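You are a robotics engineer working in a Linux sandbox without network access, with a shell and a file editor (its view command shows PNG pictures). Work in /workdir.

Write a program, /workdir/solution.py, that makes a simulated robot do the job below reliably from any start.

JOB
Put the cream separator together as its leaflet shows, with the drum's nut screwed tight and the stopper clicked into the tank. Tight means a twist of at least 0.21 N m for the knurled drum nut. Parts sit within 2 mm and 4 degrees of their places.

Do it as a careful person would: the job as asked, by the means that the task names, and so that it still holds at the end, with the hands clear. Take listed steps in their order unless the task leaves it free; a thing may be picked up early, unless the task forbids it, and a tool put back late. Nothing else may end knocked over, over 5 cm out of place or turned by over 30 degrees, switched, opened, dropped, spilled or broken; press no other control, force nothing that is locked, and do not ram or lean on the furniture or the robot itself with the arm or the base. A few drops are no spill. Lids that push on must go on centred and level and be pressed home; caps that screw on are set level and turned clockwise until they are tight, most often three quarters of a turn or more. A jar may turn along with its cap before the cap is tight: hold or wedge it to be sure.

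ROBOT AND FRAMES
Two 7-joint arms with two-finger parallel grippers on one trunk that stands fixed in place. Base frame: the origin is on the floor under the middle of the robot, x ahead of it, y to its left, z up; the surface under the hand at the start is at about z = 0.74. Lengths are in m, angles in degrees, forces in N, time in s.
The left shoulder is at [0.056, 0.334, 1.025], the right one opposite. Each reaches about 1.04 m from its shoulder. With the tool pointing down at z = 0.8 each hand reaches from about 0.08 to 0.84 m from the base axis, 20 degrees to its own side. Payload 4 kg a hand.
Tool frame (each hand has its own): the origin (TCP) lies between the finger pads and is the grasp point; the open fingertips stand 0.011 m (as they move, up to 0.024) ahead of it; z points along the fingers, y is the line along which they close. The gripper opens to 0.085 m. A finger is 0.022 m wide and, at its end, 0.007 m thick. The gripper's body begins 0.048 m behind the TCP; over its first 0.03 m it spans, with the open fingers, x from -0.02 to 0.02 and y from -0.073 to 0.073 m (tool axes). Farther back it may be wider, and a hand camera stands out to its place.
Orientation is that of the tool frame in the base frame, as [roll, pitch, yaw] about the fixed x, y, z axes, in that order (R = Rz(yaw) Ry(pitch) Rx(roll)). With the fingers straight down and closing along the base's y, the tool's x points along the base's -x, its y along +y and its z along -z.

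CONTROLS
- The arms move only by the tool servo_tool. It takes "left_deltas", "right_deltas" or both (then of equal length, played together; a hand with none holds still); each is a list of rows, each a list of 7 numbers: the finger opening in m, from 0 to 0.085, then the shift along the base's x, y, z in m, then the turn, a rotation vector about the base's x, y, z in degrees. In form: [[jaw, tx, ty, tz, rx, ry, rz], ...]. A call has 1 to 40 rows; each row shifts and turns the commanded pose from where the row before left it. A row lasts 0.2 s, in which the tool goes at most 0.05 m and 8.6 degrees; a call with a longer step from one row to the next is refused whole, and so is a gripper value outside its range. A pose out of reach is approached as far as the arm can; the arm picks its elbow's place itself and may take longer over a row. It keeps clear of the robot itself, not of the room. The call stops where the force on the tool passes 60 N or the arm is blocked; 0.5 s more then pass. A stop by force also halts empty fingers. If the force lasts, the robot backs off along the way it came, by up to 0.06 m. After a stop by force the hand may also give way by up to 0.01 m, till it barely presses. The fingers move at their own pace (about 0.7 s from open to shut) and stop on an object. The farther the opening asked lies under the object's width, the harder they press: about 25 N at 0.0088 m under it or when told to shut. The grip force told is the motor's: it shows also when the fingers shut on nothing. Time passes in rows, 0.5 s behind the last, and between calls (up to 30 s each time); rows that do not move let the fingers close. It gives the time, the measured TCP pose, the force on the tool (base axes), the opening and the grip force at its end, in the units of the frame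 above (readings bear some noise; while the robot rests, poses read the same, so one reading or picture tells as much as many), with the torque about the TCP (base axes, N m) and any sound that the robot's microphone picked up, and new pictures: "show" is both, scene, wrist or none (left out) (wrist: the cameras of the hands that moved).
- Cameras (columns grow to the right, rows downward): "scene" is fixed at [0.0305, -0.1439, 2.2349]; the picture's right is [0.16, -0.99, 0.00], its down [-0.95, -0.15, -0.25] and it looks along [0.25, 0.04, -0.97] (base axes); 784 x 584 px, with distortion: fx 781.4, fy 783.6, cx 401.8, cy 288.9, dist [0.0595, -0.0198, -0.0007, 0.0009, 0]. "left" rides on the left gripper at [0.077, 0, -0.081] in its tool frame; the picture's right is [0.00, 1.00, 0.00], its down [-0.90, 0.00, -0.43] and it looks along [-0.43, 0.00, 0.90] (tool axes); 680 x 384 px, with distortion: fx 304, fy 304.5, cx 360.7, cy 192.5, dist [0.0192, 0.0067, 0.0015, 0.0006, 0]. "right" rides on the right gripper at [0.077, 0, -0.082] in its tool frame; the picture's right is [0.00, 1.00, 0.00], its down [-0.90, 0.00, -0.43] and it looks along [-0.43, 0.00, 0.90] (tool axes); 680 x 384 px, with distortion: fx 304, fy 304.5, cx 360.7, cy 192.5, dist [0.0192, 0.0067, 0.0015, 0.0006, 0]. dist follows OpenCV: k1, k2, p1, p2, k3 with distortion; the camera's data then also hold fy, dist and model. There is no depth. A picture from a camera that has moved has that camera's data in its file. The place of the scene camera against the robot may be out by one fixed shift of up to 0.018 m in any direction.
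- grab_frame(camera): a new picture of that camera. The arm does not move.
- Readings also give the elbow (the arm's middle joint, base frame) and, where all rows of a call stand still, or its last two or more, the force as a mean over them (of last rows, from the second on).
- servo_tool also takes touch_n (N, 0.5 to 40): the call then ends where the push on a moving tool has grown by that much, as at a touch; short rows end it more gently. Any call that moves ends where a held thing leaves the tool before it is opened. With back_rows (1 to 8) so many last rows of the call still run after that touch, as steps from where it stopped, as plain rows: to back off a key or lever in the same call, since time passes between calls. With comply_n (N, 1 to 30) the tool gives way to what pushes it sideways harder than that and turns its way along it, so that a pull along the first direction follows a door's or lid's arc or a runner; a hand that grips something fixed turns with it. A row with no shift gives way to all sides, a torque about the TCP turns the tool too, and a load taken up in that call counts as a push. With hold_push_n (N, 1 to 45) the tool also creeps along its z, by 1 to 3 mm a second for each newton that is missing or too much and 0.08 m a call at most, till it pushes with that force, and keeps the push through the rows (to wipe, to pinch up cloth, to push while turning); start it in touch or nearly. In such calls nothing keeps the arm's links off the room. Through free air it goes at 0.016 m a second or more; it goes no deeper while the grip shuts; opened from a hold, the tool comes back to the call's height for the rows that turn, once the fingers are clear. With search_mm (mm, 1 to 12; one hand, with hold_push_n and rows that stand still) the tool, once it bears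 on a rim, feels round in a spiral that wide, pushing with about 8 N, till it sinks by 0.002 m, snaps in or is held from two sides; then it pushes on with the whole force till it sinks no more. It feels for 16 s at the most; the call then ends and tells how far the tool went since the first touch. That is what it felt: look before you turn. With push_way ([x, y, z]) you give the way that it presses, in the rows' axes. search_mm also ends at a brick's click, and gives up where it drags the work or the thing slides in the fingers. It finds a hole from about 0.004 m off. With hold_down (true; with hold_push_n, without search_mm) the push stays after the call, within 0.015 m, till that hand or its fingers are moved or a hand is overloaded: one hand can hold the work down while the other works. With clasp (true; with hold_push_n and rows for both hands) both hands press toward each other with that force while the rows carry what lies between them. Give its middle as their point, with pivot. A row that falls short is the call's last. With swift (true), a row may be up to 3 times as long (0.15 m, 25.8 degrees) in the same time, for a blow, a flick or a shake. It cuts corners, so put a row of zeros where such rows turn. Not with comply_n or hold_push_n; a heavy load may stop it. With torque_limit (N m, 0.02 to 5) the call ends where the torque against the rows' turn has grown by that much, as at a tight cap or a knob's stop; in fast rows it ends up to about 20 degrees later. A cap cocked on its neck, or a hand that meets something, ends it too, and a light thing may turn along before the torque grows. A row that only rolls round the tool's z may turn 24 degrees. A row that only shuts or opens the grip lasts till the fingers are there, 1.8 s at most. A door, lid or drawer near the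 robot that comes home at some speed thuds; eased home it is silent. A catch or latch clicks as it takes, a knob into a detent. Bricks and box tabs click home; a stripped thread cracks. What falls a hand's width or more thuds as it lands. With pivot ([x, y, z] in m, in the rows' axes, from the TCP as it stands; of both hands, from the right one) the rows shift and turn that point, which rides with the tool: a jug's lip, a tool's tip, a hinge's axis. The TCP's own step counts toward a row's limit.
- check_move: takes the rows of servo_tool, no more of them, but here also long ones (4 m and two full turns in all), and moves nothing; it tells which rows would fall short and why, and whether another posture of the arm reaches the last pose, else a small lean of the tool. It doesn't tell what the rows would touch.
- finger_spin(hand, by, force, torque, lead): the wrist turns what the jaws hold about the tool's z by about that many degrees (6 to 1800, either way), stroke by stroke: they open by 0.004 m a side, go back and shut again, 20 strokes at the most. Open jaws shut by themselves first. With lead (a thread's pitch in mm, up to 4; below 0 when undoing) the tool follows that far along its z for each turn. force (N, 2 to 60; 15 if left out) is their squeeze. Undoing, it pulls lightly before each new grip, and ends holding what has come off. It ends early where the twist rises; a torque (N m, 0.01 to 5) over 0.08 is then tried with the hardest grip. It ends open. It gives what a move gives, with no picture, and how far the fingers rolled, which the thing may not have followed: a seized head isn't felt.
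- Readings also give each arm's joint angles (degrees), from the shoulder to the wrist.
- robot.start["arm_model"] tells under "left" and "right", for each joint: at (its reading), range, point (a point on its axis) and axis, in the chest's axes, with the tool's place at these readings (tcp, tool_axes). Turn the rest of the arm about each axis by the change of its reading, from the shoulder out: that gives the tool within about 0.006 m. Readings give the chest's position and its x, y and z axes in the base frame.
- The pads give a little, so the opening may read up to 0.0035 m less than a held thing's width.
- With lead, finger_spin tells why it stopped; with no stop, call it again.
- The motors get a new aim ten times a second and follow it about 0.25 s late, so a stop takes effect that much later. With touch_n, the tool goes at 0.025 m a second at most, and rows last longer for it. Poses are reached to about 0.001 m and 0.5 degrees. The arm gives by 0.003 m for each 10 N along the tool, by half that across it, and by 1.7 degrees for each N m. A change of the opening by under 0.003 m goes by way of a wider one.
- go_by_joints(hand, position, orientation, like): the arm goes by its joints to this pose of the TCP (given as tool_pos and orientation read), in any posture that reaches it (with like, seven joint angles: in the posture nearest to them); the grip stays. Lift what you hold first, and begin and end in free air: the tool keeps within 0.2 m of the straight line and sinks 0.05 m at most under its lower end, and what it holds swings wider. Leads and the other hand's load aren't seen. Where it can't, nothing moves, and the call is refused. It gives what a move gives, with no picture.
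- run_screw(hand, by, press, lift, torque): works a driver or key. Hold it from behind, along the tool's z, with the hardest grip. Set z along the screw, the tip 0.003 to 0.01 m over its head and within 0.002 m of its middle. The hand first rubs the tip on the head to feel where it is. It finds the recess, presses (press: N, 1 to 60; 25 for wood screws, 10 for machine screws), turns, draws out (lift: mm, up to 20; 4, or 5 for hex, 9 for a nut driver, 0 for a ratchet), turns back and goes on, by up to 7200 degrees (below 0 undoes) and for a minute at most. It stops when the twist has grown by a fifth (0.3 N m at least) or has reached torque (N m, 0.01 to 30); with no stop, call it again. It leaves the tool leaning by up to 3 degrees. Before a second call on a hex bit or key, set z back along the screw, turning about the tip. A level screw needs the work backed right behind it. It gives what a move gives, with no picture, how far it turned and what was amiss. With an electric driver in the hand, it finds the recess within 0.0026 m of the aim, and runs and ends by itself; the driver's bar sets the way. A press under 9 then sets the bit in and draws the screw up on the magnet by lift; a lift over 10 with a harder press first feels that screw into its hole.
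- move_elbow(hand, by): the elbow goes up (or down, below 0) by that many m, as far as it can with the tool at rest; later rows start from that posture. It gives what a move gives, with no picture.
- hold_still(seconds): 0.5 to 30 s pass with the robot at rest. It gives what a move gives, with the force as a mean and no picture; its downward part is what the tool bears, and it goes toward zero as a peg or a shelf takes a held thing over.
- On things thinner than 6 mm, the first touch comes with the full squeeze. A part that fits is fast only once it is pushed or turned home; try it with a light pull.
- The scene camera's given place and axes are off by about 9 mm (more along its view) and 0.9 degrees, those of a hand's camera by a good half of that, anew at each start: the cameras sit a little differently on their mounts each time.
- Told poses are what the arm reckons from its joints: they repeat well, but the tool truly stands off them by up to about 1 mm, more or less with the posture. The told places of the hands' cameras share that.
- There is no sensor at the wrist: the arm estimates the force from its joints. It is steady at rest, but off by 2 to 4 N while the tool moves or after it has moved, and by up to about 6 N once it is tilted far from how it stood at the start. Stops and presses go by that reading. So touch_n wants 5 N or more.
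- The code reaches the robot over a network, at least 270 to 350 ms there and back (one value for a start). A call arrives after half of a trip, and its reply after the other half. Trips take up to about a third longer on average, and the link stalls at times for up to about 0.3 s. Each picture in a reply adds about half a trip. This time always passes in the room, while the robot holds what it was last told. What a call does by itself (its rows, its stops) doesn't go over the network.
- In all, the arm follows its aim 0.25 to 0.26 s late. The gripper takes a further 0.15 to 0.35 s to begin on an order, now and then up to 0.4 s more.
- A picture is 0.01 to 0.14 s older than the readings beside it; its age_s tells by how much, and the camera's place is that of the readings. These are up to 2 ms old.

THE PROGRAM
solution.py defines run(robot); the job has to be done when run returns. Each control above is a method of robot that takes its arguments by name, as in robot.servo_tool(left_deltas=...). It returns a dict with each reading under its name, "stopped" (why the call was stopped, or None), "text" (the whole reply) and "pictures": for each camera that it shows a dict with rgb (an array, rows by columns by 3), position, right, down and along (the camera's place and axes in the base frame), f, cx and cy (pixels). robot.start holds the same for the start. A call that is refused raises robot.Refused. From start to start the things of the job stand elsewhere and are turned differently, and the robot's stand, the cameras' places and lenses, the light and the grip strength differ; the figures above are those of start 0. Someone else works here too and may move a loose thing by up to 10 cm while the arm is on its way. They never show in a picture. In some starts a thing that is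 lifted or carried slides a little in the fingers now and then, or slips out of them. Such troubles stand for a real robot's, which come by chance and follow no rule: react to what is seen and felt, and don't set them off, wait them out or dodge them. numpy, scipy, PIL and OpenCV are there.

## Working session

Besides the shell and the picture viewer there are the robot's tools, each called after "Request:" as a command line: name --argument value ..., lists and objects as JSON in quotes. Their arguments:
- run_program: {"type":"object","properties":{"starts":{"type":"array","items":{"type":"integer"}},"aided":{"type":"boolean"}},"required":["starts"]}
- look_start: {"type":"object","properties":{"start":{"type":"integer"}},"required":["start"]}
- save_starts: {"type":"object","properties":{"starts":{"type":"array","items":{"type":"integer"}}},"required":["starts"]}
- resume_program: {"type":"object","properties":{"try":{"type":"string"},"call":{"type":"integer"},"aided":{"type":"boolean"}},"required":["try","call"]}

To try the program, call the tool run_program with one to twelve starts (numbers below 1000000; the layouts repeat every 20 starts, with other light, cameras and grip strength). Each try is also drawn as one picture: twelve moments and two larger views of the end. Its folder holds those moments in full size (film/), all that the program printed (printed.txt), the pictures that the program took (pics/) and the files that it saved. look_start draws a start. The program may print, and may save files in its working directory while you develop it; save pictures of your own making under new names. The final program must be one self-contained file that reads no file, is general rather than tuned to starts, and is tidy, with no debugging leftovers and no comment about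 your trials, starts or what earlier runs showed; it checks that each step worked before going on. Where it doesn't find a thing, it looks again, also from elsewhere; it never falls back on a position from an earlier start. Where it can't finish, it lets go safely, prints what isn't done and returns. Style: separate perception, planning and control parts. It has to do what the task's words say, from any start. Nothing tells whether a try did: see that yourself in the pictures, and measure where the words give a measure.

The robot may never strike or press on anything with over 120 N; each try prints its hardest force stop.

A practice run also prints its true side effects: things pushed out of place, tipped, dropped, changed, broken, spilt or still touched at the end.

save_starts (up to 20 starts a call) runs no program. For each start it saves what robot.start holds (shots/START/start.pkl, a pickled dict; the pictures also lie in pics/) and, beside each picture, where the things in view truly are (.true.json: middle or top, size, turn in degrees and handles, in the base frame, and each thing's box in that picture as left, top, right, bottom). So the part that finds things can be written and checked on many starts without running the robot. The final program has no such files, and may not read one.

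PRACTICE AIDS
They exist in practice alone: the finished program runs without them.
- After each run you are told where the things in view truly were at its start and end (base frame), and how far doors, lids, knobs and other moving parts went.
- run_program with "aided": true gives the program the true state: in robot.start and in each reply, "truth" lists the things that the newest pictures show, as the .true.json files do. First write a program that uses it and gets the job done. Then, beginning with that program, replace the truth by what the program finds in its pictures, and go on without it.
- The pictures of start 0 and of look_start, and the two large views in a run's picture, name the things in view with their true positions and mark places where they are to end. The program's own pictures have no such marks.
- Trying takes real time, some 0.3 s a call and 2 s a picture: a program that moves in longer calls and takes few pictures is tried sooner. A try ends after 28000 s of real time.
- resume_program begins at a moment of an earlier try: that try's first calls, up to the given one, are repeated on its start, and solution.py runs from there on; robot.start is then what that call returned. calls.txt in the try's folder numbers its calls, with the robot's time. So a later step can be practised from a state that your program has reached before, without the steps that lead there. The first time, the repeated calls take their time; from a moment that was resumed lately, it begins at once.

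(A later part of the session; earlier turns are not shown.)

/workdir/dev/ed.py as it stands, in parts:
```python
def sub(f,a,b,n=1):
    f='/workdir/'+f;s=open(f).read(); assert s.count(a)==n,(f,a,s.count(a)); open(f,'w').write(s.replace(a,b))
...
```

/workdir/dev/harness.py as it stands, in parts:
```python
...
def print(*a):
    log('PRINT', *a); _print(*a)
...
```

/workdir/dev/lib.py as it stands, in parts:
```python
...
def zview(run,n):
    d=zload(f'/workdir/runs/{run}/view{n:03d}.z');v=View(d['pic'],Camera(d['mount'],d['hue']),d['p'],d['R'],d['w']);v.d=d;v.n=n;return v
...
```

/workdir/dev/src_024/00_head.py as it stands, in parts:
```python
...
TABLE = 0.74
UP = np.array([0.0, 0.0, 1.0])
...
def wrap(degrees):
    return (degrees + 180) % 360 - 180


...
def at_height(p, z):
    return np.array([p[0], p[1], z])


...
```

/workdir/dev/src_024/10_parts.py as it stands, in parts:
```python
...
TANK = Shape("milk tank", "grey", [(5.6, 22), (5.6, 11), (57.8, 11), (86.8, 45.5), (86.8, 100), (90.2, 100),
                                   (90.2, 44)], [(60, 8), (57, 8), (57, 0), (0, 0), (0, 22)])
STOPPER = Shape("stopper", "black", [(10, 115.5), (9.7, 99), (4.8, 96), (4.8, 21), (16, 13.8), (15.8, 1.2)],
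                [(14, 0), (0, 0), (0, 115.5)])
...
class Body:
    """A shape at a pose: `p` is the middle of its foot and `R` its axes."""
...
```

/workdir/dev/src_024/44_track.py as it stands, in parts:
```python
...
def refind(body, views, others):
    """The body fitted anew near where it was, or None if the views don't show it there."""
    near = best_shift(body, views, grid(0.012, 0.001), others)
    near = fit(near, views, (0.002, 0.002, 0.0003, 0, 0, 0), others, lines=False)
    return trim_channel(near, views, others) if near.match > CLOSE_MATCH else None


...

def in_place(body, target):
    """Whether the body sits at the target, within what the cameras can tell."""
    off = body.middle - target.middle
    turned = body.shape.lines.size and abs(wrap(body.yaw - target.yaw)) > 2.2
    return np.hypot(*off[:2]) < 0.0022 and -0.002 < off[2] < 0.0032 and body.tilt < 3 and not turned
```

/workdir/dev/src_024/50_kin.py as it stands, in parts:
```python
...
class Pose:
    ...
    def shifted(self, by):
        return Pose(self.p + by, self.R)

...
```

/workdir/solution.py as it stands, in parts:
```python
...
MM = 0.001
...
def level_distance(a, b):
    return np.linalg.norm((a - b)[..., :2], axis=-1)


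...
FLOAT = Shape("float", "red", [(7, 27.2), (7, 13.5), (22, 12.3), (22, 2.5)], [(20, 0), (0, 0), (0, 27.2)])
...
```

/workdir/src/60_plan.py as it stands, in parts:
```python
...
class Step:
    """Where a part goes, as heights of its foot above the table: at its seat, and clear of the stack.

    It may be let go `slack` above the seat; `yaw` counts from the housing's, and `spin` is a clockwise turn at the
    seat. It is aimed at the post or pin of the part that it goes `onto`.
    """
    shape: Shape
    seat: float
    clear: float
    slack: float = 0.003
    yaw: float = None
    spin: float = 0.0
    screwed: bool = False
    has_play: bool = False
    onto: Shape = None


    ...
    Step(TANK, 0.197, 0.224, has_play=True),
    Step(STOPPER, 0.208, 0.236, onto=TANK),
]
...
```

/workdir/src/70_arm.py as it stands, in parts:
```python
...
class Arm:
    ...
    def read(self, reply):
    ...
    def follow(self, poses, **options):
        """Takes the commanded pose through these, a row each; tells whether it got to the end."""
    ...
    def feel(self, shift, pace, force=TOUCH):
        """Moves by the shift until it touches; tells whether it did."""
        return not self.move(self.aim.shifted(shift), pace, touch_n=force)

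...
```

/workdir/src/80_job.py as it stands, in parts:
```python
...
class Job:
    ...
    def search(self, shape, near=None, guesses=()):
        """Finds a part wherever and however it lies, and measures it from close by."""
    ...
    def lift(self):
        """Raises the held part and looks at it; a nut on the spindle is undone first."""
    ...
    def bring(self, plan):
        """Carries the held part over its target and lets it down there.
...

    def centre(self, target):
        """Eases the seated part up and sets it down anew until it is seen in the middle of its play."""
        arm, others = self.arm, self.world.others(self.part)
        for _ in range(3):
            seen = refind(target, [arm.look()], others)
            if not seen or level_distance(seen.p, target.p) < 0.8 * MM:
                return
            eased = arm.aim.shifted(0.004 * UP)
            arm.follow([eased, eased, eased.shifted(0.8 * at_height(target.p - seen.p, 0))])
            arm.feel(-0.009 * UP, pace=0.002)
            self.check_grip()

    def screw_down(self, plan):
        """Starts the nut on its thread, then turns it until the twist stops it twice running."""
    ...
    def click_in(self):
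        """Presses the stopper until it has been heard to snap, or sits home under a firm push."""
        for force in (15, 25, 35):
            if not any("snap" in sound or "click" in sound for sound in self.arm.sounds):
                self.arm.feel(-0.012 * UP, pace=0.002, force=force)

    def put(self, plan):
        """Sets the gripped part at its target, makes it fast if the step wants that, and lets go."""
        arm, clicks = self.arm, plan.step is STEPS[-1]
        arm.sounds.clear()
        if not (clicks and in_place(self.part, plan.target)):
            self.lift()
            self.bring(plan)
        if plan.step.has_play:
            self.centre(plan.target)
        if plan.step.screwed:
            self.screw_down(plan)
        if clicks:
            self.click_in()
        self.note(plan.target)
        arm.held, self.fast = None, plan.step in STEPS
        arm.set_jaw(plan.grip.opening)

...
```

```bash
cd /workdir && python dev/t50.py | head -14 >/dev/null; for r in 156 157; do echo "#### $r"; sed -n '/STEP 10/,/STEP 12/p' runs/026_start$r/log.txt | grep -E "MEAS|find_set_down|lower|find_held|refind|measure|choose|PRINT|STOPTEXT" | sed -E 's/ttilt/tt/' | cut -c5-190; done
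```

```text
#### 156
   65 choose float right cost0.8 lean-0 yaw255>-75 to[533.4   9.7 912. ] tt0
   65 choose stopper right cost1.4 lean-15 yaw210>255 to[533.4   9.7 948. ] tt0
   65 choose blue spout right cost1.5 lean0 yaw269>135 to[533.4   9.7 828. ] tt0
   98 refind v19 blue spout [ 382.5 -178.2  740.7] tilt0.0 yaw-91.3 m0.82 err[-1.2  0.3  0.7] tt0 yerr-0.3 d[-0.3  1.   0.4]
  109 find_held v20 blue spout [ 382.5 -178.3  801.2] tilt0.2 yaw-91.2 m0.80 err[-1.   0.2  1.2] tt0 yerr-0.2 dhand[-0.1 -0.1  0. ] w4.9
  116 find_held v21 blue spout [531.9   8.5 948.2] tilt0.4 yaw135.3 m0.72 err[-0.5 -0.8  1.2] tt0 yerr-0.7 dhand[0.1 0.9 0.4] w4.9
  118 find_held v22 blue spout [532.7   9.1 918.6] tilt0.1 yaw134.9 m0.73 err[ 0.2 -0.3  0.6] tt0 yerr-1.1 dhand[ 0.  -0.3  0.1] w4.9
  129 lower True from [ 0.1  0.1 90.4] to [-0.2  0.4  0.7] q3 51
  129 STOPTEXT stopped in row 33 (right hand): the force on the tool changed by as much as was asked; the commanded pose now lies on the row's line, as far along as the tool got
  130 refind v23 blue spout [533.3   9.9 828.1] tilt0.0 yaw135.1 m0.70 err[-0.2 -0.5  0.1] tt0 yerr-0.9 d[0.  0.6 0.1]
  131 refind v24 blue spout [533.3   9.8 828.1] tilt0.0 yaw135.1 m0.70 err[-0.2 -0.5  0.1] tt0 yerr-0.9 d[0.  0.6 0.1]
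  131 MEAS held blue spout v24 [0.  0.6 0.1] blue spout [533.3   9.8 828.1] tilt0.0 yaw135.1 m0.70 err[-0.2 -0.5  0.1] tt0 yerr-0.9 f [-0.2  0.5  0.6] tcp [490.9 -32.7 878.9] w4.9
  134 refind v25 blue spout [533.2   9.7 828.2] tilt0.0 yaw135.1 m0.72 err[-0.3 -0.6  0.2] tt0 yerr-0.9 d[-0.1  0.5  0.2]
  134 MEAS open blue spout v25 [-0.1  0.5  0.2] blue spout [533.2   9.7 828.2] tilt0.0 yaw135.1 m0.72 err[-0.3 -0.6  0.2] tt0 yerr-0.9 f [-0.1  0.7  0.5] tcp [490.9 -32.6 878.9] w19.9
  136 find_set_down v26 blue spout [532.8   9.3 828.2] tilt0.1 yaw135.1 m0.78 err[-0.7 -1.1  0.2] tt0 yerr-0.9 d[-0.5  0.   0.2] ok
  147 find_set_down v26,27,28 blue spout [532.7   8.9 828.6] tilt0.3 yaw135.9 m0.85 err[-0.8 -1.4  0.6] tt0 yerr-0.1 d[-0.6 -0.3  0.6] ok
  147 choose yellow spout right cost0.4 lean0 yaw265>240 to[533.4   9.7 863. ] tt0
  153 refind v29 yellow spout [741.9 -68.8 740.6] tilt0.0 yaw-109.7 m0.74 err[-0.2 -0.1  1.1] tt0 yerr0.3 d[ 0.2 -0.1  0.4]
  165 find_held v30 yellow spout [741.2 -69.3 800.5] tilt0.3 yaw-109.7 m0.77 err[ 0.1 -0.5  1. ] tt0 yerr0.3 dhand[-0.4 -0.5 -0.1] w4.9
  170 find_held v31 yellow spout [533.    9.2 947.1] tilt0.2 yaw-134.7 m0.73 err[-0.  -0.9  1.6] tt1 yerr0.3 dhand[ 0.2 -0.1 -0. ] w4.9
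  172 find_held v32 yellow spout [533.    9.  917.1] tilt0.3 yaw-134.7 m0.75 err[ 0.  -0.1  1.6] tt1 yerr0.3 dhand[0.1 0.  0.1] w4.9
  178 lower True from [-0.3 -0.2 54.1] to [0.3 0.5 2.1] q3 -6
  178 STOPTEXT stopped in row 21 (right hand): the force on the tool changed by as much as was asked; the commanded pose now lies on the row's line, as far along as the tool got
  178 refind v33 yellow spout [534.2   7.9 863.1] tilt0.0 yaw-134.9 m0.52 err[ 0.9 -0.8 -0.4] tt0 yerr-3.9 d[ 0.9 -1.3  0.1]
  183 refind v34 yellow spout [533.1  10.  863.2] tilt0.0 yaw-134.9 m0.58 err[ 0.8 -0.8 -0.3] tt0 yerr-3.9 d[-0.2  0.8  0.2]
  188 refind v35 yellow spout [534.    8.6 863.1] tilt0.0 yaw-134.9 m0.57 err[ 0.7 -1.2 -0.4] tt0 yerr-3.9 d[ 0.7 -0.6  0.1]
  193 refind v36 yellow spout [532.6   9.7 863.2] tilt0.0 yaw-134.9 m0.57 err[ 0.3 -1.1 -0.3] tt0 yerr-3.9 d[-0.7  0.5  0.2]
  193 MEAS held yellow spout v36 [-0.7  0.5  0.2] yellow spout [532.6   9.7 863.2] tilt0.0 yaw-134.9 m0.57 err[ 0.3 -1.1 -0.3] tt0 yerr-3.9 f [-1.   0.9 -0.9] tcp [480.6  39.9 910.9] w4.
  196 refind v37 yellow spout [532.    9.4 863.2] tilt0.0 yaw-134.9 m0.55 err[-0.3 -0.4  0.7] tt0 yerr-3.9 d[-1.3  0.2  0.2]
  196 MEAS open yellow spout v37 [-1.3  0.2  0.2] yellow spout [532.    9.4 863.2] tilt0.0 yaw-134.9 m0.55 err[-0.3 -0.4  0.7] tt0 yerr-3.9 f [-1.1  1.7 -0.6] tcp [480.4  39.1 910.9] w19
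  198 find_set_down v38 yellow spout [532.    9.2 863.6] tilt0.5 yaw-134.9 m0.79 err[-0.3 -0.4  1.1] tt0 yerr-3.9 d[-1.3 -0.   0.6] ok
  204 find_set_down v38,39,40 yellow spout [531.7   9.2 863.9] tilt0.3 yaw-130.9 m0.85 err[-0.6 -0.5  1.4] tt0 yerr0.1 d[-1.6 -0.   0.9] BAD
  204 PRINT yellow spout: it isn't seen in its place; trying again
  238 measure v44,45,46 yellow spout [531.4   8.9 863.2] tilt0.3 yaw-131.1 m0.90 err[-0.9 -0.8  0.7] tt0 yerr-0.1 bot862.9117683836912
  238 choose yellow spout right cost0.5 lean0 yaw214>210 to[533.4   9.7 863. ] tt0
  246 refind v47 yellow spout [531.1   9.8 863.4] tilt0.3 yaw-131.1 m0.78 err[-1.3  0.1  0.9] tt0 yerr-0.1 d[-0.4  0.8  0.2]
  260 find_held v48 yellow spout [531.2   9.2 924.1] tilt0.4 yaw-131.1 m0.72 err[-0.5  0.2  0.6] tt0 yerr-1.1 dhand[-0.2  0.  -0. ] w4.9
  262 find_held v49 yellow spout [533.4   8.9 947.4] tilt0.1 yaw-134.7 m0.72 err[ 0.2 -0.1  0.9] tt1 yerr-1.7 dhand[0.1 0.  0.2] w4.9
  264 find_held v50 yellow spout [532.7   8.9 917.9] tilt0.1 yaw-134.7 m0.72 err[-0.5 -0.   1.4] tt1 yerr-1.7 dhand[-0.3 -0.2 -0. ] w4.9
  273 lower True from [ 1.4  1.2 55.6] to [ 0.3  0.3 -0. ] q3 31
  273 STOPTEXT stopped in row 23 (right hand): the force on the tool changed by as much as was asked; the commanded pose now lies on the row's line, as far along as the tool got
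  274 refind v51 yellow spout [533.3   9.7 863.1] tilt0.0 yaw-134.9 m0.68 err[-0.3  0.1  0.6] tt0 yerr-0.9 d[0.1 0.4 0.1]
  275 refind v52 yellow spout [533.3   9.7 863.2] tilt0.0 yaw-134.9 m0.68 err[-0.3  0.2  0.7] tt0 yerr-0.9 d[0.1 0.5 0.2]
  275 MEAS held yellow spout v52 [0.1 0.5 0.2] yellow spout [533.3   9.7 863.2] tilt0.0 yaw-134.9 m0.68 err[-0.3  0.2  0.7] tt0 yerr-0.9 f [-1.8  0.3 -1.9] tcp [563.7 -42.5 909.3] w4.9
  278 refind v53 yellow spout [533.7   9.4 863.3] tilt0.0 yaw-134.9 m0.69 err[ 0.  -0.1  0.8] tt0 yerr-0.9 d[0.4 0.2 0.3]
  278 MEAS open yellow spout v53 [0.4 0.2 0.3] yellow spout [533.7   9.4 863.3] tilt0.0 yaw-134.9 m0.69 err[ 0.  -0.1  0.8] tt0 yerr-0.9 f [-1.7  0.1 -1.8] tcp [563.7 -42.5 909.2] w19.9
  280 find_set_down v54 yellow spout [533.1   9.  863.5] tilt0.2 yaw-134.9 m0.79 err[-0.5 -0.6  1. ] tt0 yerr-0.9 d[-0.2 -0.3  0.5] ok
  286 find_set_down v54,55,56 yellow spout [533.5   8.7 863.9] tilt0.2 yaw-133.9 m0.86 err[-0.1 -0.8  1.4] tt0 yerr0.1 d[ 0.2 -0.5  0.9] ok
#### 157
   66 choose float right cost0.7 lean0 yaw255>270 to[483.7 -90.  912. ] tt0
   66 choose stopper right cost1.0 lean0 yaw240>-60 to[483.7 -90.  948. ] tt0
   66 choose blue spout right cost2.1 lean15 yaw-90>135 to[483.7 -90.  828. ] tt0
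   99 refind v19 blue spout [ 315.8 -225.6  740.4] tilt0.0 yaw-89.7 m0.83 err[-1.2  0.9  0.4] tt0 yerr0.3 d[0.1 0.2 0.3]
  112 find_held v20 blue spout [ 316.7 -226.   801.1] tilt0.6 yaw-89.5 m0.80 err[-0.5  0.6  1.1] tt0 yerr-0.5 dhand[-0.4  0.2 -1.6] w5.3
  119 find_held v21 blue spout [483.2 -90.1 946.6] tilt1.0 yaw135.3 m0.72 err[ 0.1  0.4 -0.4] tt1 yerr-2.7 dhand[-0.2 -0.3  1.4] w4.9
  121 find_held v22 blue spout [484.2 -90.9 917.7] tilt0.1 yaw135.0 m0.73 err[ 0.8 -0.2  0.7] tt0 yerr-3.0 dhand[-0.  -0.2 -0. ] w4.9
  130 lower True from [ 0.  -0.  90.7] to [-0.4 -0.1  0.5] q3 45
  130 STOPTEXT stopped in row 33 (right hand): the force on the tool changed by as much as was asked; the commanded pose now lies on the row's line, as far along as the tool got
  131 refind v23 blue spout [483.4 -90.2 828.2] tilt0.0 yaw134.9 m0.67 err[-0.  -0.4  0.2] tt0 yerr-3.1 d[-0.5 -0.1  0.2]
  132 refind v24 blue spout [483.3 -90.2 828.2] tilt0.0 yaw134.9 m0.67 err[-0.  -0.4  0.2] tt0 yerr-3.1 d[-0.5 -0.1  0.2]
  132 MEAS held blue spout v24 [-0.5 -0.1  0.2] blue spout [483.3 -90.2 828.2] tilt0.0 yaw134.9 m0.67 err[-0.  -0.4  0.2] tt0 yerr-3.1 f [ 0.3 -1.   1.5] tcp [ 444.1 -134.9  880.3] w4.9
  135 refind v25 blue spout [483.2 -90.3 828.3] tilt0.0 yaw134.9 m0.69 err[-0.2 -0.6  0.3] tt0 yerr-3.1 d[-0.7 -0.2  0.3]
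  135 MEAS open blue spout v25 [-0.7 -0.2  0.3] blue spout [483.2 -90.3 828.3] tilt0.0 yaw134.9 m0.69 err[-0.2 -0.6  0.3] tt0 yerr-3.1 f [ 0.1 -0.8  1.6] tcp [ 444.1 -134.9  880.4] w19.9
  138 find_set_down v26 blue spout [483.4 -90.4 828.3] tilt0.1 yaw134.9 m0.78 err[ 0.  -0.6  0.3] tt0 yerr-3.1 d[-0.5 -0.2  0.3] ok
  144 find_set_down v26,27,28 blue spout [483.2 -90.1 828.4] tilt0.2 yaw138.0 m0.84 err[-0.1 -0.4  0.4] tt0 yerr-0.0 d[-0.7 -0.   0.4] BAD
  144 PRINT blue spout: it isn't seen in its place; trying again
  182 measure v32,33,34 blue spout [483.  -90.4 828.1] tilt0.2 yaw138.0 m0.86 err[-0.4 -0.6  0.1] tt0 yerr-0.0 bot827.8793197853615
  182 choose blue spout right cost0.3 lean-0 yaw183>180 to[483.7 -90.  828. ] tt0
  186 refind v35 blue spout [483.1 -90.  828.5] tilt0.2 yaw138.0 m0.82 err[-0.4 -0.2  0.5] tt0 yerr-0.0 d[0.  0.4 0.3]
  194 find_held v36 blue spout [484.  -89.7 889.3] tilt0.3 yaw138.1 m0.72 err[ 0.6 -0.9  1.3] tt0 yerr0.1 dhand[ 0.1 -0.5  0. ] w3.5
  196 find_held v37 blue spout [484.1 -89.7 947.6] tilt0.1 yaw134.7 m0.73 err[ 0.  -0.6  1.6] tt0 yerr-0.3 dhand[ 0.  -0.3  0.1] w3.5
  199 find_held v38 blue spout [484.  -90.2 917.9] tilt0.1 yaw134.7 m0.71 err[-0.1 -0.1  0.9] tt0 yerr-0.3 dhand[-0.   0.1  0.1] w3.5
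  207 lower True from [ 0.1 -0.1 89.9] to [ 0.8 -0.5  1. ] q3 28
  207 STOPTEXT stopped in row 33 (right hand): the force on the tool changed by as much as was asked; the commanded pose now lies on the row's line, as far along as the tool got
  208 refind v39 blue spout [484.7 -91.  828.1] tilt0.0 yaw134.9 m0.62 err[ 0.6 -0.9  0.1] tt0 yerr-0.1 d[ 0.8 -0.9  0.1]
  212 refind v40 blue spout [483.6 -89.9 828.1] tilt0.0 yaw134.9 m0.65 err[ 0.5 -0.8  0.1] tt0 yerr-0.1 d[-0.3  0.2  0.1]
  214 refind v41 blue spout [483.5 -89.9 828.1] tilt0.0 yaw134.9 m0.64 err[ 0.4 -0.8  0.1] tt0 yerr-0.1 d[-0.4  0.2  0.1]
  214 MEAS held blue spout v41 [-0.4  0.2  0.1] blue spout [483.5 -89.9 828.1] tilt0.0 yaw134.9 m0.64 err[ 0.4 -0.8  0.1] tt0 yerr-0.1 f [ 0.8 -1.3  1.2] tcp [483.6 -30.1 879.1] w3.5
  216 refind v42 blue spout [483.5 -89.7 828.2] tilt0.0 yaw134.7 m0.70 err[ 0.4 -0.6  0.2] tt0 yerr-0.3 d[-0.4  0.4  0.2]
  216 MEAS open blue spout v42 [-0.4  0.4  0.2] blue spout [483.5 -89.7 828.2] tilt0.0 yaw134.7 m0.70 err[ 0.4 -0.6  0.2] tt0 yerr-0.3 f [ 1.1 -1.2  1.4] tcp [483.7 -30.1 879.1] w19.9
  219 find_set_down v43 blue spout [483.8 -89.6 828.4] tilt0.2 yaw134.6 m0.83 err[ 0.7 -0.5  0.4] tt0 yerr-0.4 d[-0.1  0.5  0.4] ok
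  219 choose yellow spout right cost0.4 lean-0 yaw155>105 to[483.7 -90.  863. ] tt0
  224 refind v44 yellow spout [ 481.8 -278.   740.5] tilt0.0 yaw-84.9 m0.85 err[-0.1 -0.4  1. ] tt0 yerr0.1 d[0.  0.4 0.3]
  236 find_held v45 yellow spout [ 482.6 -277.6  800.6] tilt0.1 yaw-84.9 m0.71 err[-0.3  0.1  1.1] tt0 yerr0.1 dhand[ 0.3 -0.   0. ] w4.6
  241 find_held v46 yellow spout [483.8 -90.5 947.7] tilt0.3 yaw-134.6 m0.67 err[-0.3 -0.5  1.2] tt0 yerr0.4 dhand[ 0.2 -0.2 -0.1] w4.6
  243 find_held v47 yellow spout [483.4 -90.1 917.5] tilt0.3 yaw-135.1 m0.70 err[ 0.3 -0.1  1. ] tt0 yerr-0.1 dhand[ 0.   0.1 -0.1] w4.6
  252 lower True from [-0.7  1.  55.1] to [-0.1  0.3  0.5] q3 45
  252 STOPTEXT stopped in row 22 (right hand): the force on the tool changed by as much as was asked; the commanded pose now lies on the row's line, as far along as the tool got
  253 refind v48 yellow spout [483.5 -89.9 863.2] tilt0.0 yaw-135.1 m0.67 err[-0.6 -1.  -0.3] tt0 yerr-0.1 d[-0.4  0.2  0.2]
  255 refind v49 yellow spout [483.5 -89.9 863.1] tilt0.0 yaw-135.1 m0.66 err[-0.6 -1.  -0.4] tt0 yerr-0.1 d[-0.4  0.3  0.1]
  255 MEAS held yellow spout v49 [-0.4  0.3  0.1] yellow spout [483.5 -89.9 863.1] tilt0.0 yaw-135.1 m0.66 err[-0.6 -1.  -0.4] tt0 yerr-0.1 f [ 0.2 -1.5  1.6] tcp [541.5 -74.  909.4] w4.
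  257 refind v50 yellow spout [483.8 -89.7 863.3] tilt0.0 yaw-135.1 m0.72 err[-0.3 -0.8  0.8] tt0 yerr-0.1 d[-0.1  0.4  0.3]
  257 MEAS open yellow spout v50 [-0.1  0.4  0.3] yellow spout [483.8 -89.7 863.3] tilt0.0 yaw-135.1 m0.72 err[-0.3 -0.8  0.8] tt0 yerr-0.1 f [ 0.5 -1.   1.7] tcp [541.5 -74.  909.4] w19
  260 find_set_down v51 yellow spout [483.8 -89.4 863.5] tilt0.2 yaw-135.4 m0.81 err[-0.2 -0.5  1. ] tt0 yerr-0.4 d[-0.1  0.8  0.5] ok
```

```bash
cd /workdir && export OMP_NUM_THREADS=1 OPENBLAS_NUM_THREADS=1; grep -n "def " dev/lib.py; grep -n -A12 "def zview" dev/lib.py
```

```text
4:def start(i): return pickle.load(open(f'/workdir/shots/{i}/start.pkl','rb'))
5:def view_of(d,side,cam=None):
7:def pkl_view(f,cam,w=0.085):
9:def draw(v,bodies=(),scale=2,others=(),mask=True,gamma=.8,crop=None):
20:def sheet(ims,cols,out='/workdir/v/m.png',labels=None):
27:def tbody(t):
31:def truth(i):
37:def load_survey(f):
47:def cal_survey(f):
58:def found_of(n): return [Body(SH[a],p,R) for a,p,R in pickle.load(open(f'/workdir/v/found{n}.pkl','rb'))]
63:    def persistent_load(s,k): return None if k=='robot' else SH[k]
64:def zload(f): return _U(io.BytesIO(zlib.decompress(open(f,'rb').read()))).load()
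65:def zview(run,n):
67:def true_of(v,b):
75:def mid(b): return b.world(UP*b.shape.height/2)
77:def logged(pattern,key):
65:def zview(run,n):
66-    d=zload(f'/workdir/runs/{run}/view{n:03d}.z');v=View(d['pic'],Camera(d['mount'],d['hue']),d['p'],d['R'],d['w']);v.d=d;v.n=n;return v
67-def true_of(v,b):
68-    o=[]
69-    for t in v.d['truth'] or []:
70-        if TN.get(t['name']) is b.shape:
71-            c=np.array(t['centre'],float)
72-            if b.shape in (BLUE,YELLOW): c-=0.0355*heading(float(t['yaw']))
73-            o.append((np.linalg.norm(b.world(UP*b.shape.height/2)-c),c,t))
74-    return min(o,key=lambda x:x[0])[1:] if o else (None,None)
75-def mid(b): return b.world(UP*b.shape.height/2)
76-import re
77-def logged(pattern,key):
```

```bash
cd /workdir && export OMP_NUM_THREADS=1 OPENBLAS_NUM_THREADS=1; cat > dev/t51.py <<'E'
exec(open('/workdir/dev/lib.py').read())
import glob
for r in sorted(glob.glob('runs/026_*')):
    for l in open(r + '/log.txt'):
        m = re.search(r'MEAS (clicked|eased|shift|risen).* v(\d+) ', l)
        if not m: continue
        v = zview(r[5:], int(m[2])); d = v.d; stack = d['stack']; axis = d['axis']
        st = refind(Body(STOPPER, at_height(axis, TABLE + .208)), [v], stack)
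        tk = refind(stack[-1], [v], stack[:-1])
        f = lambda b: 'None' if not b else f"{np.round((b.p - axis)[:2] * 1000, 1)} m{b.match:.2f}"
        print(r[-3:], m[1], 'stopper', f(st), 'tank', f(tk))
E
python dev/t51.py
```

```text
120 clicked stopper [ 0.  -0.5] m0.59 tank [-0.3 -0.1] m0.65
120 eased stopper [-0.2 -0.9] m0.59 tank [-0.2 -0.1] m0.63
120 shift stopper [ 0.9 -0.8] m0.59 tank [ 0.8 -0.1] m0.63
120 shift stopper [ 2.  -1.8] m0.58 tank [ 1.4 -1. ] m0.55
120 shift stopper [ 0.  -0.5] m0.59 tank [-0.4 -0.1] m0.64
120 shift stopper [ 0.1 -0.4] m0.61 tank [-0.4 -0.1] m0.63
120 shift stopper [ 1.2 -0.9] m0.59 tank [ 0.6 -0.3] m0.54
120 risen stopper [ 1.1 -0.5] m0.63 tank [ 0.8 -0.6] m0.73
123 clicked stopper [ 0.7 -0. ] m0.80 tank [ 0.4 -0.3] m0.61
123 eased stopper [ 0.4 -0.5] m0.79 tank [ 0.1 -0.8] m0.60
123 shift stopper [-0.2  2.4] m0.79 tank [-0.6  1.8] m0.51
123 shift stopper [0.7 1.7] m0.79 tank [0.3 1. ] m0.49
123 shift stopper [-0.4  0.4] m0.78 tank [-0.6 -0.2] m0.47
123 shift stopper [1.3 0.9] m0.78 tank [2.  0.2] m0.47
123 shift stopper [-1.5  0.9] m0.78 tank [-1.5 -0.2] m0.44
123 risen stopper [-1.5 -0.2] m0.82 tank [-1.4 -0.6] m0.65
124 clicked stopper [-0.4  1.6] m0.76 tank [-0.4  1.1] m0.69
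124 eased stopper [-0.4  1.8] m0.77 tank [-0.6  1.1] m0.67
124 shift stopper [-1.   0.7] m0.77 tank [-1.2 -0.2] m0.59
124 shift stopper [-0.4 -0. ] m0.76 tank [-0.3 -1. ] m0.48
124 shift stopper [0.5 0.4] m0.77 tank [ 0.3 -0.2] m0.66
124 shift stopper [0.4 0.3] m0.78 tank [ 0.1 -0.3] m0.69
124 shift stopper [-0.9  0.8] m0.75 tank [-1.1  0.2] m0.62
124 risen stopper [-0.5  0.2] m0.81 tank [-0.5  0. ] m0.75
125 clicked stopper [-0.8  0.1] m0.64 tank [-1.1  0.3] m0.61
125 eased stopper [-0.7  0.1] m0.63 tank [-1.   0.3] m0.60
125 shift stopper [-0.  -0.9] m0.66 tank [-0.6 -0.9] m0.55
125 shift stopper [-0.  -0.9] m0.65 tank [-0.7 -0.9] m0.53
125 shift stopper [-0.  -0.9] m0.65 tank [-0.7 -0.9] m0.54
125 shift stopper [0.7 0.7] m0.65 tank [0.  0.7] m0.54
125 shift stopper [0.6 0.8] m0.65 tank [0.  0.9] m0.55
125 risen stopper [ 0.7 -0.1] m0.73 tank [0.4 0.1] m0.71
127 clicked stopper [-0.3 -0. ] m0.78 tank [-0.5 -0.2] m0.69
127 eased stopper [-0.2  0.1] m0.78 tank [-0.5 -0.2] m0.71
127 shift stopper [-1.1  0. ] m0.79 tank [-1.4 -0.3] m0.69
127 shift stopper [-1.1  0.1] m0.78 tank [-1.4 -0.3] m0.70
127 shift stopper [ 1.  -0.3] m0.79 tank [ 0.6 -0.6] m0.70
127 shift stopper [0.4 0.8] m0.79 tank [-0.   0.5] m0.70
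127 shift stopper [0.4 0.8] m0.79 tank [0.1 0.5] m0.69
127 risen stopper [0.5 0.2] m0.85 tank [ 0.3 -0. ] m0.70
129 clicked stopper [-0.6  0.2] m0.66 tank [-1.2  0.4] m0.56
129 eased stopper [0.4 0.1] m0.63 tank None
129 risen stopper [-0.4  0.1] m0.71 tank [-0.5  0.1] m0.64
156 clicked stopper [0.4 0. ] m0.62 tank [-0.1  0.1] m0.60
156 eased stopper [-0.6  0.3] m0.63 tank [-1.   0.4] m0.61
156 shift stopper [ 1.9 -0.9] m0.63 tank [ 1.6 -0.9] m0.59
156 shift stopper [ 1.1 -0.9] m0.62 tank [ 0.4 -0.9] m0.50
156 shift stopper [0.5 0.3] m0.62 tank [ 0.3 -1. ] m0.47
156 shift stopper [0.6 1.5] m0.62 tank [0.1 1.5] m0.53
156 shift stopper [ 0.8 -0. ] m0.62 tank [0.2 0. ] m0.56
156 risen stopper [ 0.5 -0.2] m0.76 tank [ 0.3 -0. ] m0.70
157 clicked stopper [-0.5 -0.2] m0.79 tank [-0.7 -0.5] m0.64
157 eased stopper [-0.5 -0.2] m0.79 tank [-0.7 -0.7] m0.62
157 shift stopper [1.2 1.9] m0.78 tank [1.  1.2] m0.60
157 shift stopper [1.2 1.9] m0.79 tank [1.  1.2] m0.60
157 shift stopper [ 0.3 -0.2] m0.77 tank [ 0.  -0.9] m0.56
157 shift stopper [-0.2  0.7] m0.77 tank [-0.5 -0.1] m0.55
157 shift stopper [-0.2  0.7] m0.77 tank [-0.5 -0.1] m0.54
157 risen stopper [0.5 0.6] m0.82 tank [0.4 0.4] m0.72
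```

```bash
cd /workdir && cat > /tmp/e.py <<'E'
exec(open('dev/ed.py').read())
sub('src/80_job.py', '''    def centre(self, target):
        """Eases the seated part up and sets it down anew until it is seen in the middle of its play."""
''', '''    def centre(self, target, ease):
        """Shifts the seated part, eased up by that much, until it is seen in the middle of its play."""
''')
sub('src/80_job.py', '''            eased = arm.aim.shifted(0.004 * UP)
            arm.follow([eased, eased, eased.shifted(0.8 * at_height(target.p - seen.p, 0))])
            arm.feel(-0.009 * UP, pace=0.002)
''', '''            eased = arm.aim.shifted(ease * UP)
            arm.follow([eased, eased, eased.shifted(0.8 * at_height(target.p - seen.p, 0))])
            arm.feel(-(ease + 0.005) * UP, pace=0.002)
''')
sub('src/80_job.py', '''        if not (clicks and in_place(self.part, plan.target)):
            self.lift()
            self.bring(plan)
        if plan.step.has_play:
            self.centre(plan.target)
        if plan.step.screwed:
            self.screw_down(plan)
        if clicks:
            self.click_in()
''', '''        if not (clicks and in_place(self.part, plan.target, leeway=2.3)):
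            self.lift()
            self.bring(plan)
        if plan.step.screwed:
            self.screw_down(plan)
        if clicks:
            self.click_in()
        if plan.step.has_play:
            self.centre(plan.target, ease=0.0 if clicks else 0.004)
''')
sub('src/60_plan.py', "Step(STOPPER, 0.208, 0.236, onto=TANK),", "Step(STOPPER, 0.208, 0.236, has_play=True, onto=TANK),")
sub('src/60_plan.py', '''    seat. It is aimed at the post or pin of the part that it goes `onto`.
''', '''    seat. It is aimed at the post or pin of the part that it goes `onto`, and centred there if it `has_play`.
''')
sub('src/44_track.py', '''def in_place(body, target):
    """Whether the body sits at the target, within what the cameras can tell."""
    off = body.middle - target.middle
    turned = body.shape.lines.size and abs(wrap(body.yaw - target.yaw)) > 2.2
    return np.hypot(*off[:2]) < 0.0022 and -0.002 < off[2] < 0.0032 and body.tilt < 3 and not turned
''', '''def in_place(body, target, leeway=1.0):
    """Whether the body sits at the target, within that many times what the cameras can tell."""
    off = (body.middle - target.middle) / leeway
    turned = body.shape.lines.size and abs(wrap(body.yaw - target.yaw)) > 2.2 * leeway
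    return np.hypot(*off[:2]) < 0.0022 and -0.002 < off[2] < 0.0032 and body.tilt < 3 * leeway and not turned
''')
E
python /tmp/e.py; diff -r dev/src_024 src; for r in runs/026_*; do grep -E "find_set_down" $r/log.txt | grep ok | sed -E 's/.*find_set_down v[0-9,]* ([a-z ]*) \[.* d\[(.*)\] ok/\1|\2/' ; done | python -c "
import sys,numpy as np,collections
D=collections.defaultdict(list)
for l in sys.stdin:
    a,b=l.split('|'); D[a].append(np.hypot(*[float(x) for x in b.split()][:2]))
for a in D: print(a,np.round(sorted(D[a]),1))"
```

```text
diff -r dev/src_024/44_track.py src/44_track.py
56,60c56,60
< def in_place(body, target):
<     """Whether the body sits at the target, within what the cameras can tell."""
<     off = body.middle - target.middle
<     turned = body.shape.lines.size and abs(wrap(body.yaw - target.yaw)) > 2.2
<     return np.hypot(*off[:2]) < 0.0022 and -0.002 < off[2] < 0.0032 and body.tilt < 3 and not turned
---
> def in_place(body, target, leeway=1.0):
>     """Whether the body sits at the target, within that many times what the cameras can tell."""
>     off = (body.middle - target.middle) / leeway
>     turned = body.shape.lines.size and abs(wrap(body.yaw - target.yaw)) > 2.2 * leeway
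>     return np.hypot(*off[:2]) < 0.0022 and -0.002 < off[2] < 0.0032 and body.tilt < 3 * leeway and not turned
diff -r dev/src_024/60_plan.py src/60_plan.py
68c68
<     seat. It is aimed at the post or pin of the part that it goes `onto`.
---
>     seat. It is aimed at the post or pin of the part that it goes `onto`, and centred there if it `has_play`.
76a77
>     has_play: bool = False
87,92c88,93
<     Step(BLUE, 0.088, 0.178, yaw=135),
<     Step(YELLOW, 0.123, 0.178, yaw=225),
<     Step(CHAMBER, 0.161, 0.188),
<     Step(FLOAT, 0.172, 0.222),
<     Step(TANK, 0.197, 0.224),
<     Step(STOPPER, 0.208, 0.236, onto=TANK),
---
>     Step(BLUE, 0.088, 0.178, yaw=135, has_play=True),
>     Step(YELLOW, 0.123, 0.178, yaw=225, has_play=True),
>     Step(CHAMBER, 0.161, 0.188, has_play=True),
>     Step(FLOAT, 0.172, 0.222, has_play=True),
>     Step(TANK, 0.197, 0.224, has_play=True),
>     Step(STOPPER, 0.208, 0.236, has_play=True, onto=TANK),
diff -r dev/src_024/70_arm.py src/70_arm.py
73,75c73,75
<         """Corrects the commanded pose until the measured one is over or at the goal."""
<         for _ in range(3):
<             error, twist = goal.p - self.pose.p, goal.R @ self.pose.R.T
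---
>         """Corrects the commanded pose until the measured one is at the goal; the later errors are averaged."""
>         for count in (1, 2, 3):
>             error, twist = goal.p - self.pose.p, Rotation.from_matrix(goal.R @ self.pose.R.T).as_rotvec()
78c78
<             self.move(Pose(self.aim.p + error, twist @ self.aim.R), pace=0.015)
---
>             self.move(Pose(self.aim.p + error / count, rotvec_matrix(twist / count) @ self.aim.R), pace=0.015)
diff -r dev/src_024/80_job.py src/80_job.py
249a250,261
>     def centre(self, target, ease):
>         """Shifts the seated part, eased up by that much, until it is seen in the middle of its play."""
>         arm, others = self.arm, self.world.others(self.part)
>         for _ in range(3):
>             seen = refind(target, [arm.look()], others)
>             if not seen or level_distance(seen.p, target.p) < 0.8 * MM:
>                 return
>             eased = arm.aim.shifted(ease * UP)
>             arm.follow([eased, eased, eased.shifted(0.8 * at_height(target.p - seen.p, 0))])
>             arm.feel(-(ease + 0.005) * UP, pace=0.002)
>             self.check_grip()
> 
277c289
<         if not (clicks and in_place(self.part, plan.target)):
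---
>         if not (clicks and in_place(self.part, plan.target, leeway=2.3)):
283a296,297
>         if plan.step.has_play:
>             self.centre(plan.target, ease=0.0 if clicks else 0.004)
blue spout [0.3 0.4 0.5 0.5 0.5 0.5 0.5 0.6 0.6 0.7 0.7 0.7 0.8 0.8]
yellow spout [0.2 0.3 0.4 0.4 0.5 0.5 0.6 0.6 0.8 1.2 1.3 1.6]
float chamber [0.2 0.3 0.3 0.4 0.5 0.6 0.7 0.8]
float [0.2 0.2 0.2 0.2 0.2 0.6 1.4 1.7]
milk tank [0.  0.4 0.4 0.5 0.5 0.8 0.9 0.9]
stopper [0.4 0.4 0.4 0.6 0.6 0.9 1.2 1.4]
```

```bash
cd /workdir && for r in runs/026_*; do echo "#### $r"; sed -n '/STEP 13/,/STEP 14/p' $r/log.txt | grep -E "find_set_down|lower|refind|choose|PRINT" | tail -n +1 | grep -v "^.\{10\}refind v[0-9]* float \[[0-9. -]* 74[0-9]" | sed -E 's/ttilt/tt/; s/ float \[[^]]*\] tilt[^ ]* yaw[^ ]*//' | cut -c11-130; done
```

```text
#### runs/026_start120
choose float right cost0.3 lean-0 yaw-45>-45 to[484.1 -39.9 912. ] tt0
lower True from [ 0.5  0.2 50. ] to [ 0.3  0.5 -0.4] q3 11
refind v47 m0.61 err[ 0.5 -0.2 -0.4] tt0 d[-0.2  0.2  0. ]
refind v48 m0.63 err[ 0.5 -0.2 -0.4] tt0 d[-0.2  0.2 -0. ]
refind v49 m0.63 err[ 0.7  0.1 -0.4] tt0 d[-0.   0.5  0. ]
find_set_down v50 m0.75 err[ 0.3 -0.  -0.4] tt0 d[-0.4  0.4 -0. ] ok
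#### runs/026_start123
choose float right cost0.6 lean15 yaw60>75 to[634.5   9.4 912. ] tt0
refind v45 m0.80 err[ 1.  -0.4 -0.5] tt0 d[ 0.5  0.1 -0.1]
lower True from [ 0.4 -0.2 49.3] to [ 0.5 -0.2  0.3] q3 23
refind v49 m0.51 err[ 0.6 -5.5 -0.4] tt0 d[ 0.4 -4.5  0. ]
refind v50 m0.67 err[ 1.1 -0.4 -0.4] tt0 d[-0.2  3.5  0. ]
refind v51 m0.55 err[-0.3 -3.2 -0.4] tt0 d[-0.5 -2.3  0. ]
refind v52 m0.68 err[ 0.5 -0.9 -0.4] tt0 d[0.3 2.  0. ]
refind v53 m0.71 err[ 0.6 -1.  -0.4] tt0 d[ 0.3  2.  -0. ]
find_set_down v54 m0.74 err[ 0.8 -1.3 -0.3] tt0 d[0.6 1.6 0.1] ok
#### runs/026_start124
choose float right cost1.3 lean15 yaw-75>-75 to[483.2 -39.7 912. ] tt0
lower True from [-0.4 -0.2 49.9] to [ 0.1 -0.1  0.3] q3 -19
refind v49 m0.64 err[-0.4 -1.5 -0.4] tt0 d[-0.2 -0.5  0. ]
refind v50 m0.63 err[-0.3 -1.4 -0.3] tt0 d[-0.  -0.4  0.1]
refind v51 m0.69 err[ 0.1 -1.6 -0.4] tt0 d[ 0.3 -0.6  0. ]
find_set_down v52 m0.80 err[-0.1 -0.8 -0.4] tt0 d[ 0.1  0.2 -0. ] ok
#### runs/026_start125
choose float right cost0.6 lean-15 yaw195>210 to[583.2  10.6 912. ] tt0
lower True from [-0.2 -0.2 50.5] to [-0.2 -0.2 -0.1] q3 32
refind v50 m0.67 err[-1.1  0.4 -0.4] tt0 d[-0.  -0.5 -0. ]
refind v51 m0.68 err[-1.2  0.6 -0.4] tt0 d[-0.1 -0.3 -0. ]
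refind v52 m0.68 err[-1.2  0.7 -0.4] tt0 d[-0.2 -0.1  0. ]
find_set_down v53 m0.69 err[-1.2  0.9 -0.4] tt0 d[-0.2  0.1 -0. ] ok
#### runs/026_start127
choose float right cost0.2 lean-0 yaw75>75 to[583.4 -40.1 912. ] tt0
lower True from [ 0.1  0.1 49.5] to [ 0.3 -0.3  0.3] q3 23
refind v50 m0.70 err[-0.6  0.2 -0.4] tt0 d[ 0.1 -0.   0. ]
refind v51 m0.69 err[-0.6  0.1 -0.4] tt0 d[ 0.1 -0.1  0. ]
refind v52 m0.74 err[-0.6  0.1 -0.4] tt0 d[ 0.1 -0.1 -0. ]
find_set_down v53 m0.71 err[-0.7  0.  -0.3] tt0 d[-0.  -0.2  0.1] ok
#### runs/026_start129
choose float right cost0.6 lean-15 yaw240>255 to[633.9   9.6 912. ] tt0
lower True from [-0.9 -0.6 49.9] to [-0.2  0.3 -0.1] q3 24
refind v58 m0.58 err[ 0.8 -0.1 -0.4] tt0 d[1.  1.3 0. ]
refind v59 m0.56 err[ 0.1  0.8 -0.4] tt0 d[-0.8  1.2  0. ]
refind v60 m0.61 err[ 0.6  0.  -0.4] tt0 d[ 0.8 -0.6  0. ]
refind v61 m0.59 err[-0.3  0.9 -0.4] tt0 d[-1.1  1.3  0. ]
refind v62 m0.73 err[-0.3 -1.3 -0.3] tt0 d[-1.1 -0.9  0.1]
find_set_down v63 m0.71 err[ 0.8  0.4 10.9] tt0 d[ 0.9  1.9 11.4] BAD
find_set_down v63,64,65 m0.66 err[-0.1 -1.3 -0.4] tt0 d[-1. -1. -0.] ok
#### runs/026_start156
choose float right cost0.1 lean0 yaw-45>-15 to[533.4   9.7 912. ] tt0
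lower True from [-0.1 -0.4 49.8] to [ 0.9 -0.2  0.9] q3 -0
refind v70 m0.67 err[ 0.5 -0.9 -0.4] tt0 d[ 0.2 -0.1 -0. ]
refind v71 m0.68 err[ 0.6 -0.9 -0.4] tt0 d[ 0.3 -0.1 -0. ]
refind v72 m0.66 err[ 0.6 -1.  -0.4] tt0 d[ 0.3 -0.2 -0. ]
find_set_down v73 m0.71 err[ 0.2 -1.  -0.4] tt0 d[-0.1 -0.2 -0. ] ok
#### runs/026_start157
choose float right cost0.0 lean-0 yaw60>75 to[483.7 -90.  912. ] tt0
lower True from [-0.2 -0.1 50.1] to [-0.1 -0.   0.3] q3 19
refind v64 m0.67 err[-0.1  0.2 -0.4] tt0 d[-0.   0.3  0. ]
refind v65 m0.69 err[-0.2  0.2 -0.4] tt0 d[-0.1  0.3  0. ]
refind v66 m0.73 err[-0.2  0.2 -0.4] tt0 d[-0.1  0.3  0. ]
find_set_down v67 m0.76 err[-0.2 -0.6  1. ] tt0 d[-0.  -0.2  1.4] ok
```

```bash
cd /workdir && cat > /tmp/e.py <<'E'
exec(open('dev/ed.py').read())
sub('src/60_plan.py', "Step(FLOAT, 0.172, 0.222, has_play=True),", "Step(FLOAT, 0.172, 0.222),")
sub('src/60_plan.py', '''    seat. It is aimed at the post or pin of the part that it goes `onto`, and centred there if it `has_play`.
''', '''    seat. It is aimed at the post or pin of the part that it goes `onto`, and may be `centred` by sight once seated.
''')
sub('src/80_job.py', "if not seen or level_distance(seen.p, target.p) < 0.8 * MM:", "if not seen or not 0.8 * MM < level_distance(seen.p, target.p) < 4 * MM:")
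for f in ('src/60_plan.py', 'src/80_job.py'):
    s = open(f).read().replace('has_play', 'centred'); open(f, 'w').write(s)
E
python /tmp/e.py; grep -n "centred\|_MATCH =\|_MATCH," src/*.py | head -20; dev/final.sh; awk 'length>120' solution.py; python -m pyflakes solution.py 2>/dev/null
```

```text
src/42_scan.py:103:GOOD_MATCH, FAIR_MATCH, CLOSE_MATCH = 0.58, 0.5, 0.42
src/60_plan.py:68:    seat. It is aimed at the post or pin of the part that it goes `onto`, and may be `centred` by sight once seated.
src/60_plan.py:77:    centred: bool = False
src/60_plan.py:88:    Step(BLUE, 0.088, 0.178, yaw=135, centred=True),
src/60_plan.py:89:    Step(YELLOW, 0.123, 0.178, yaw=225, centred=True),
src/60_plan.py:90:    Step(CHAMBER, 0.161, 0.188, centred=True),
src/60_plan.py:92:    Step(TANK, 0.197, 0.224, centred=True),
src/60_plan.py:93:    Step(STOPPER, 0.208, 0.236, centred=True, onto=TANK),
src/80_job.py:296:        if plan.step.centred:
2041 solution.py
```

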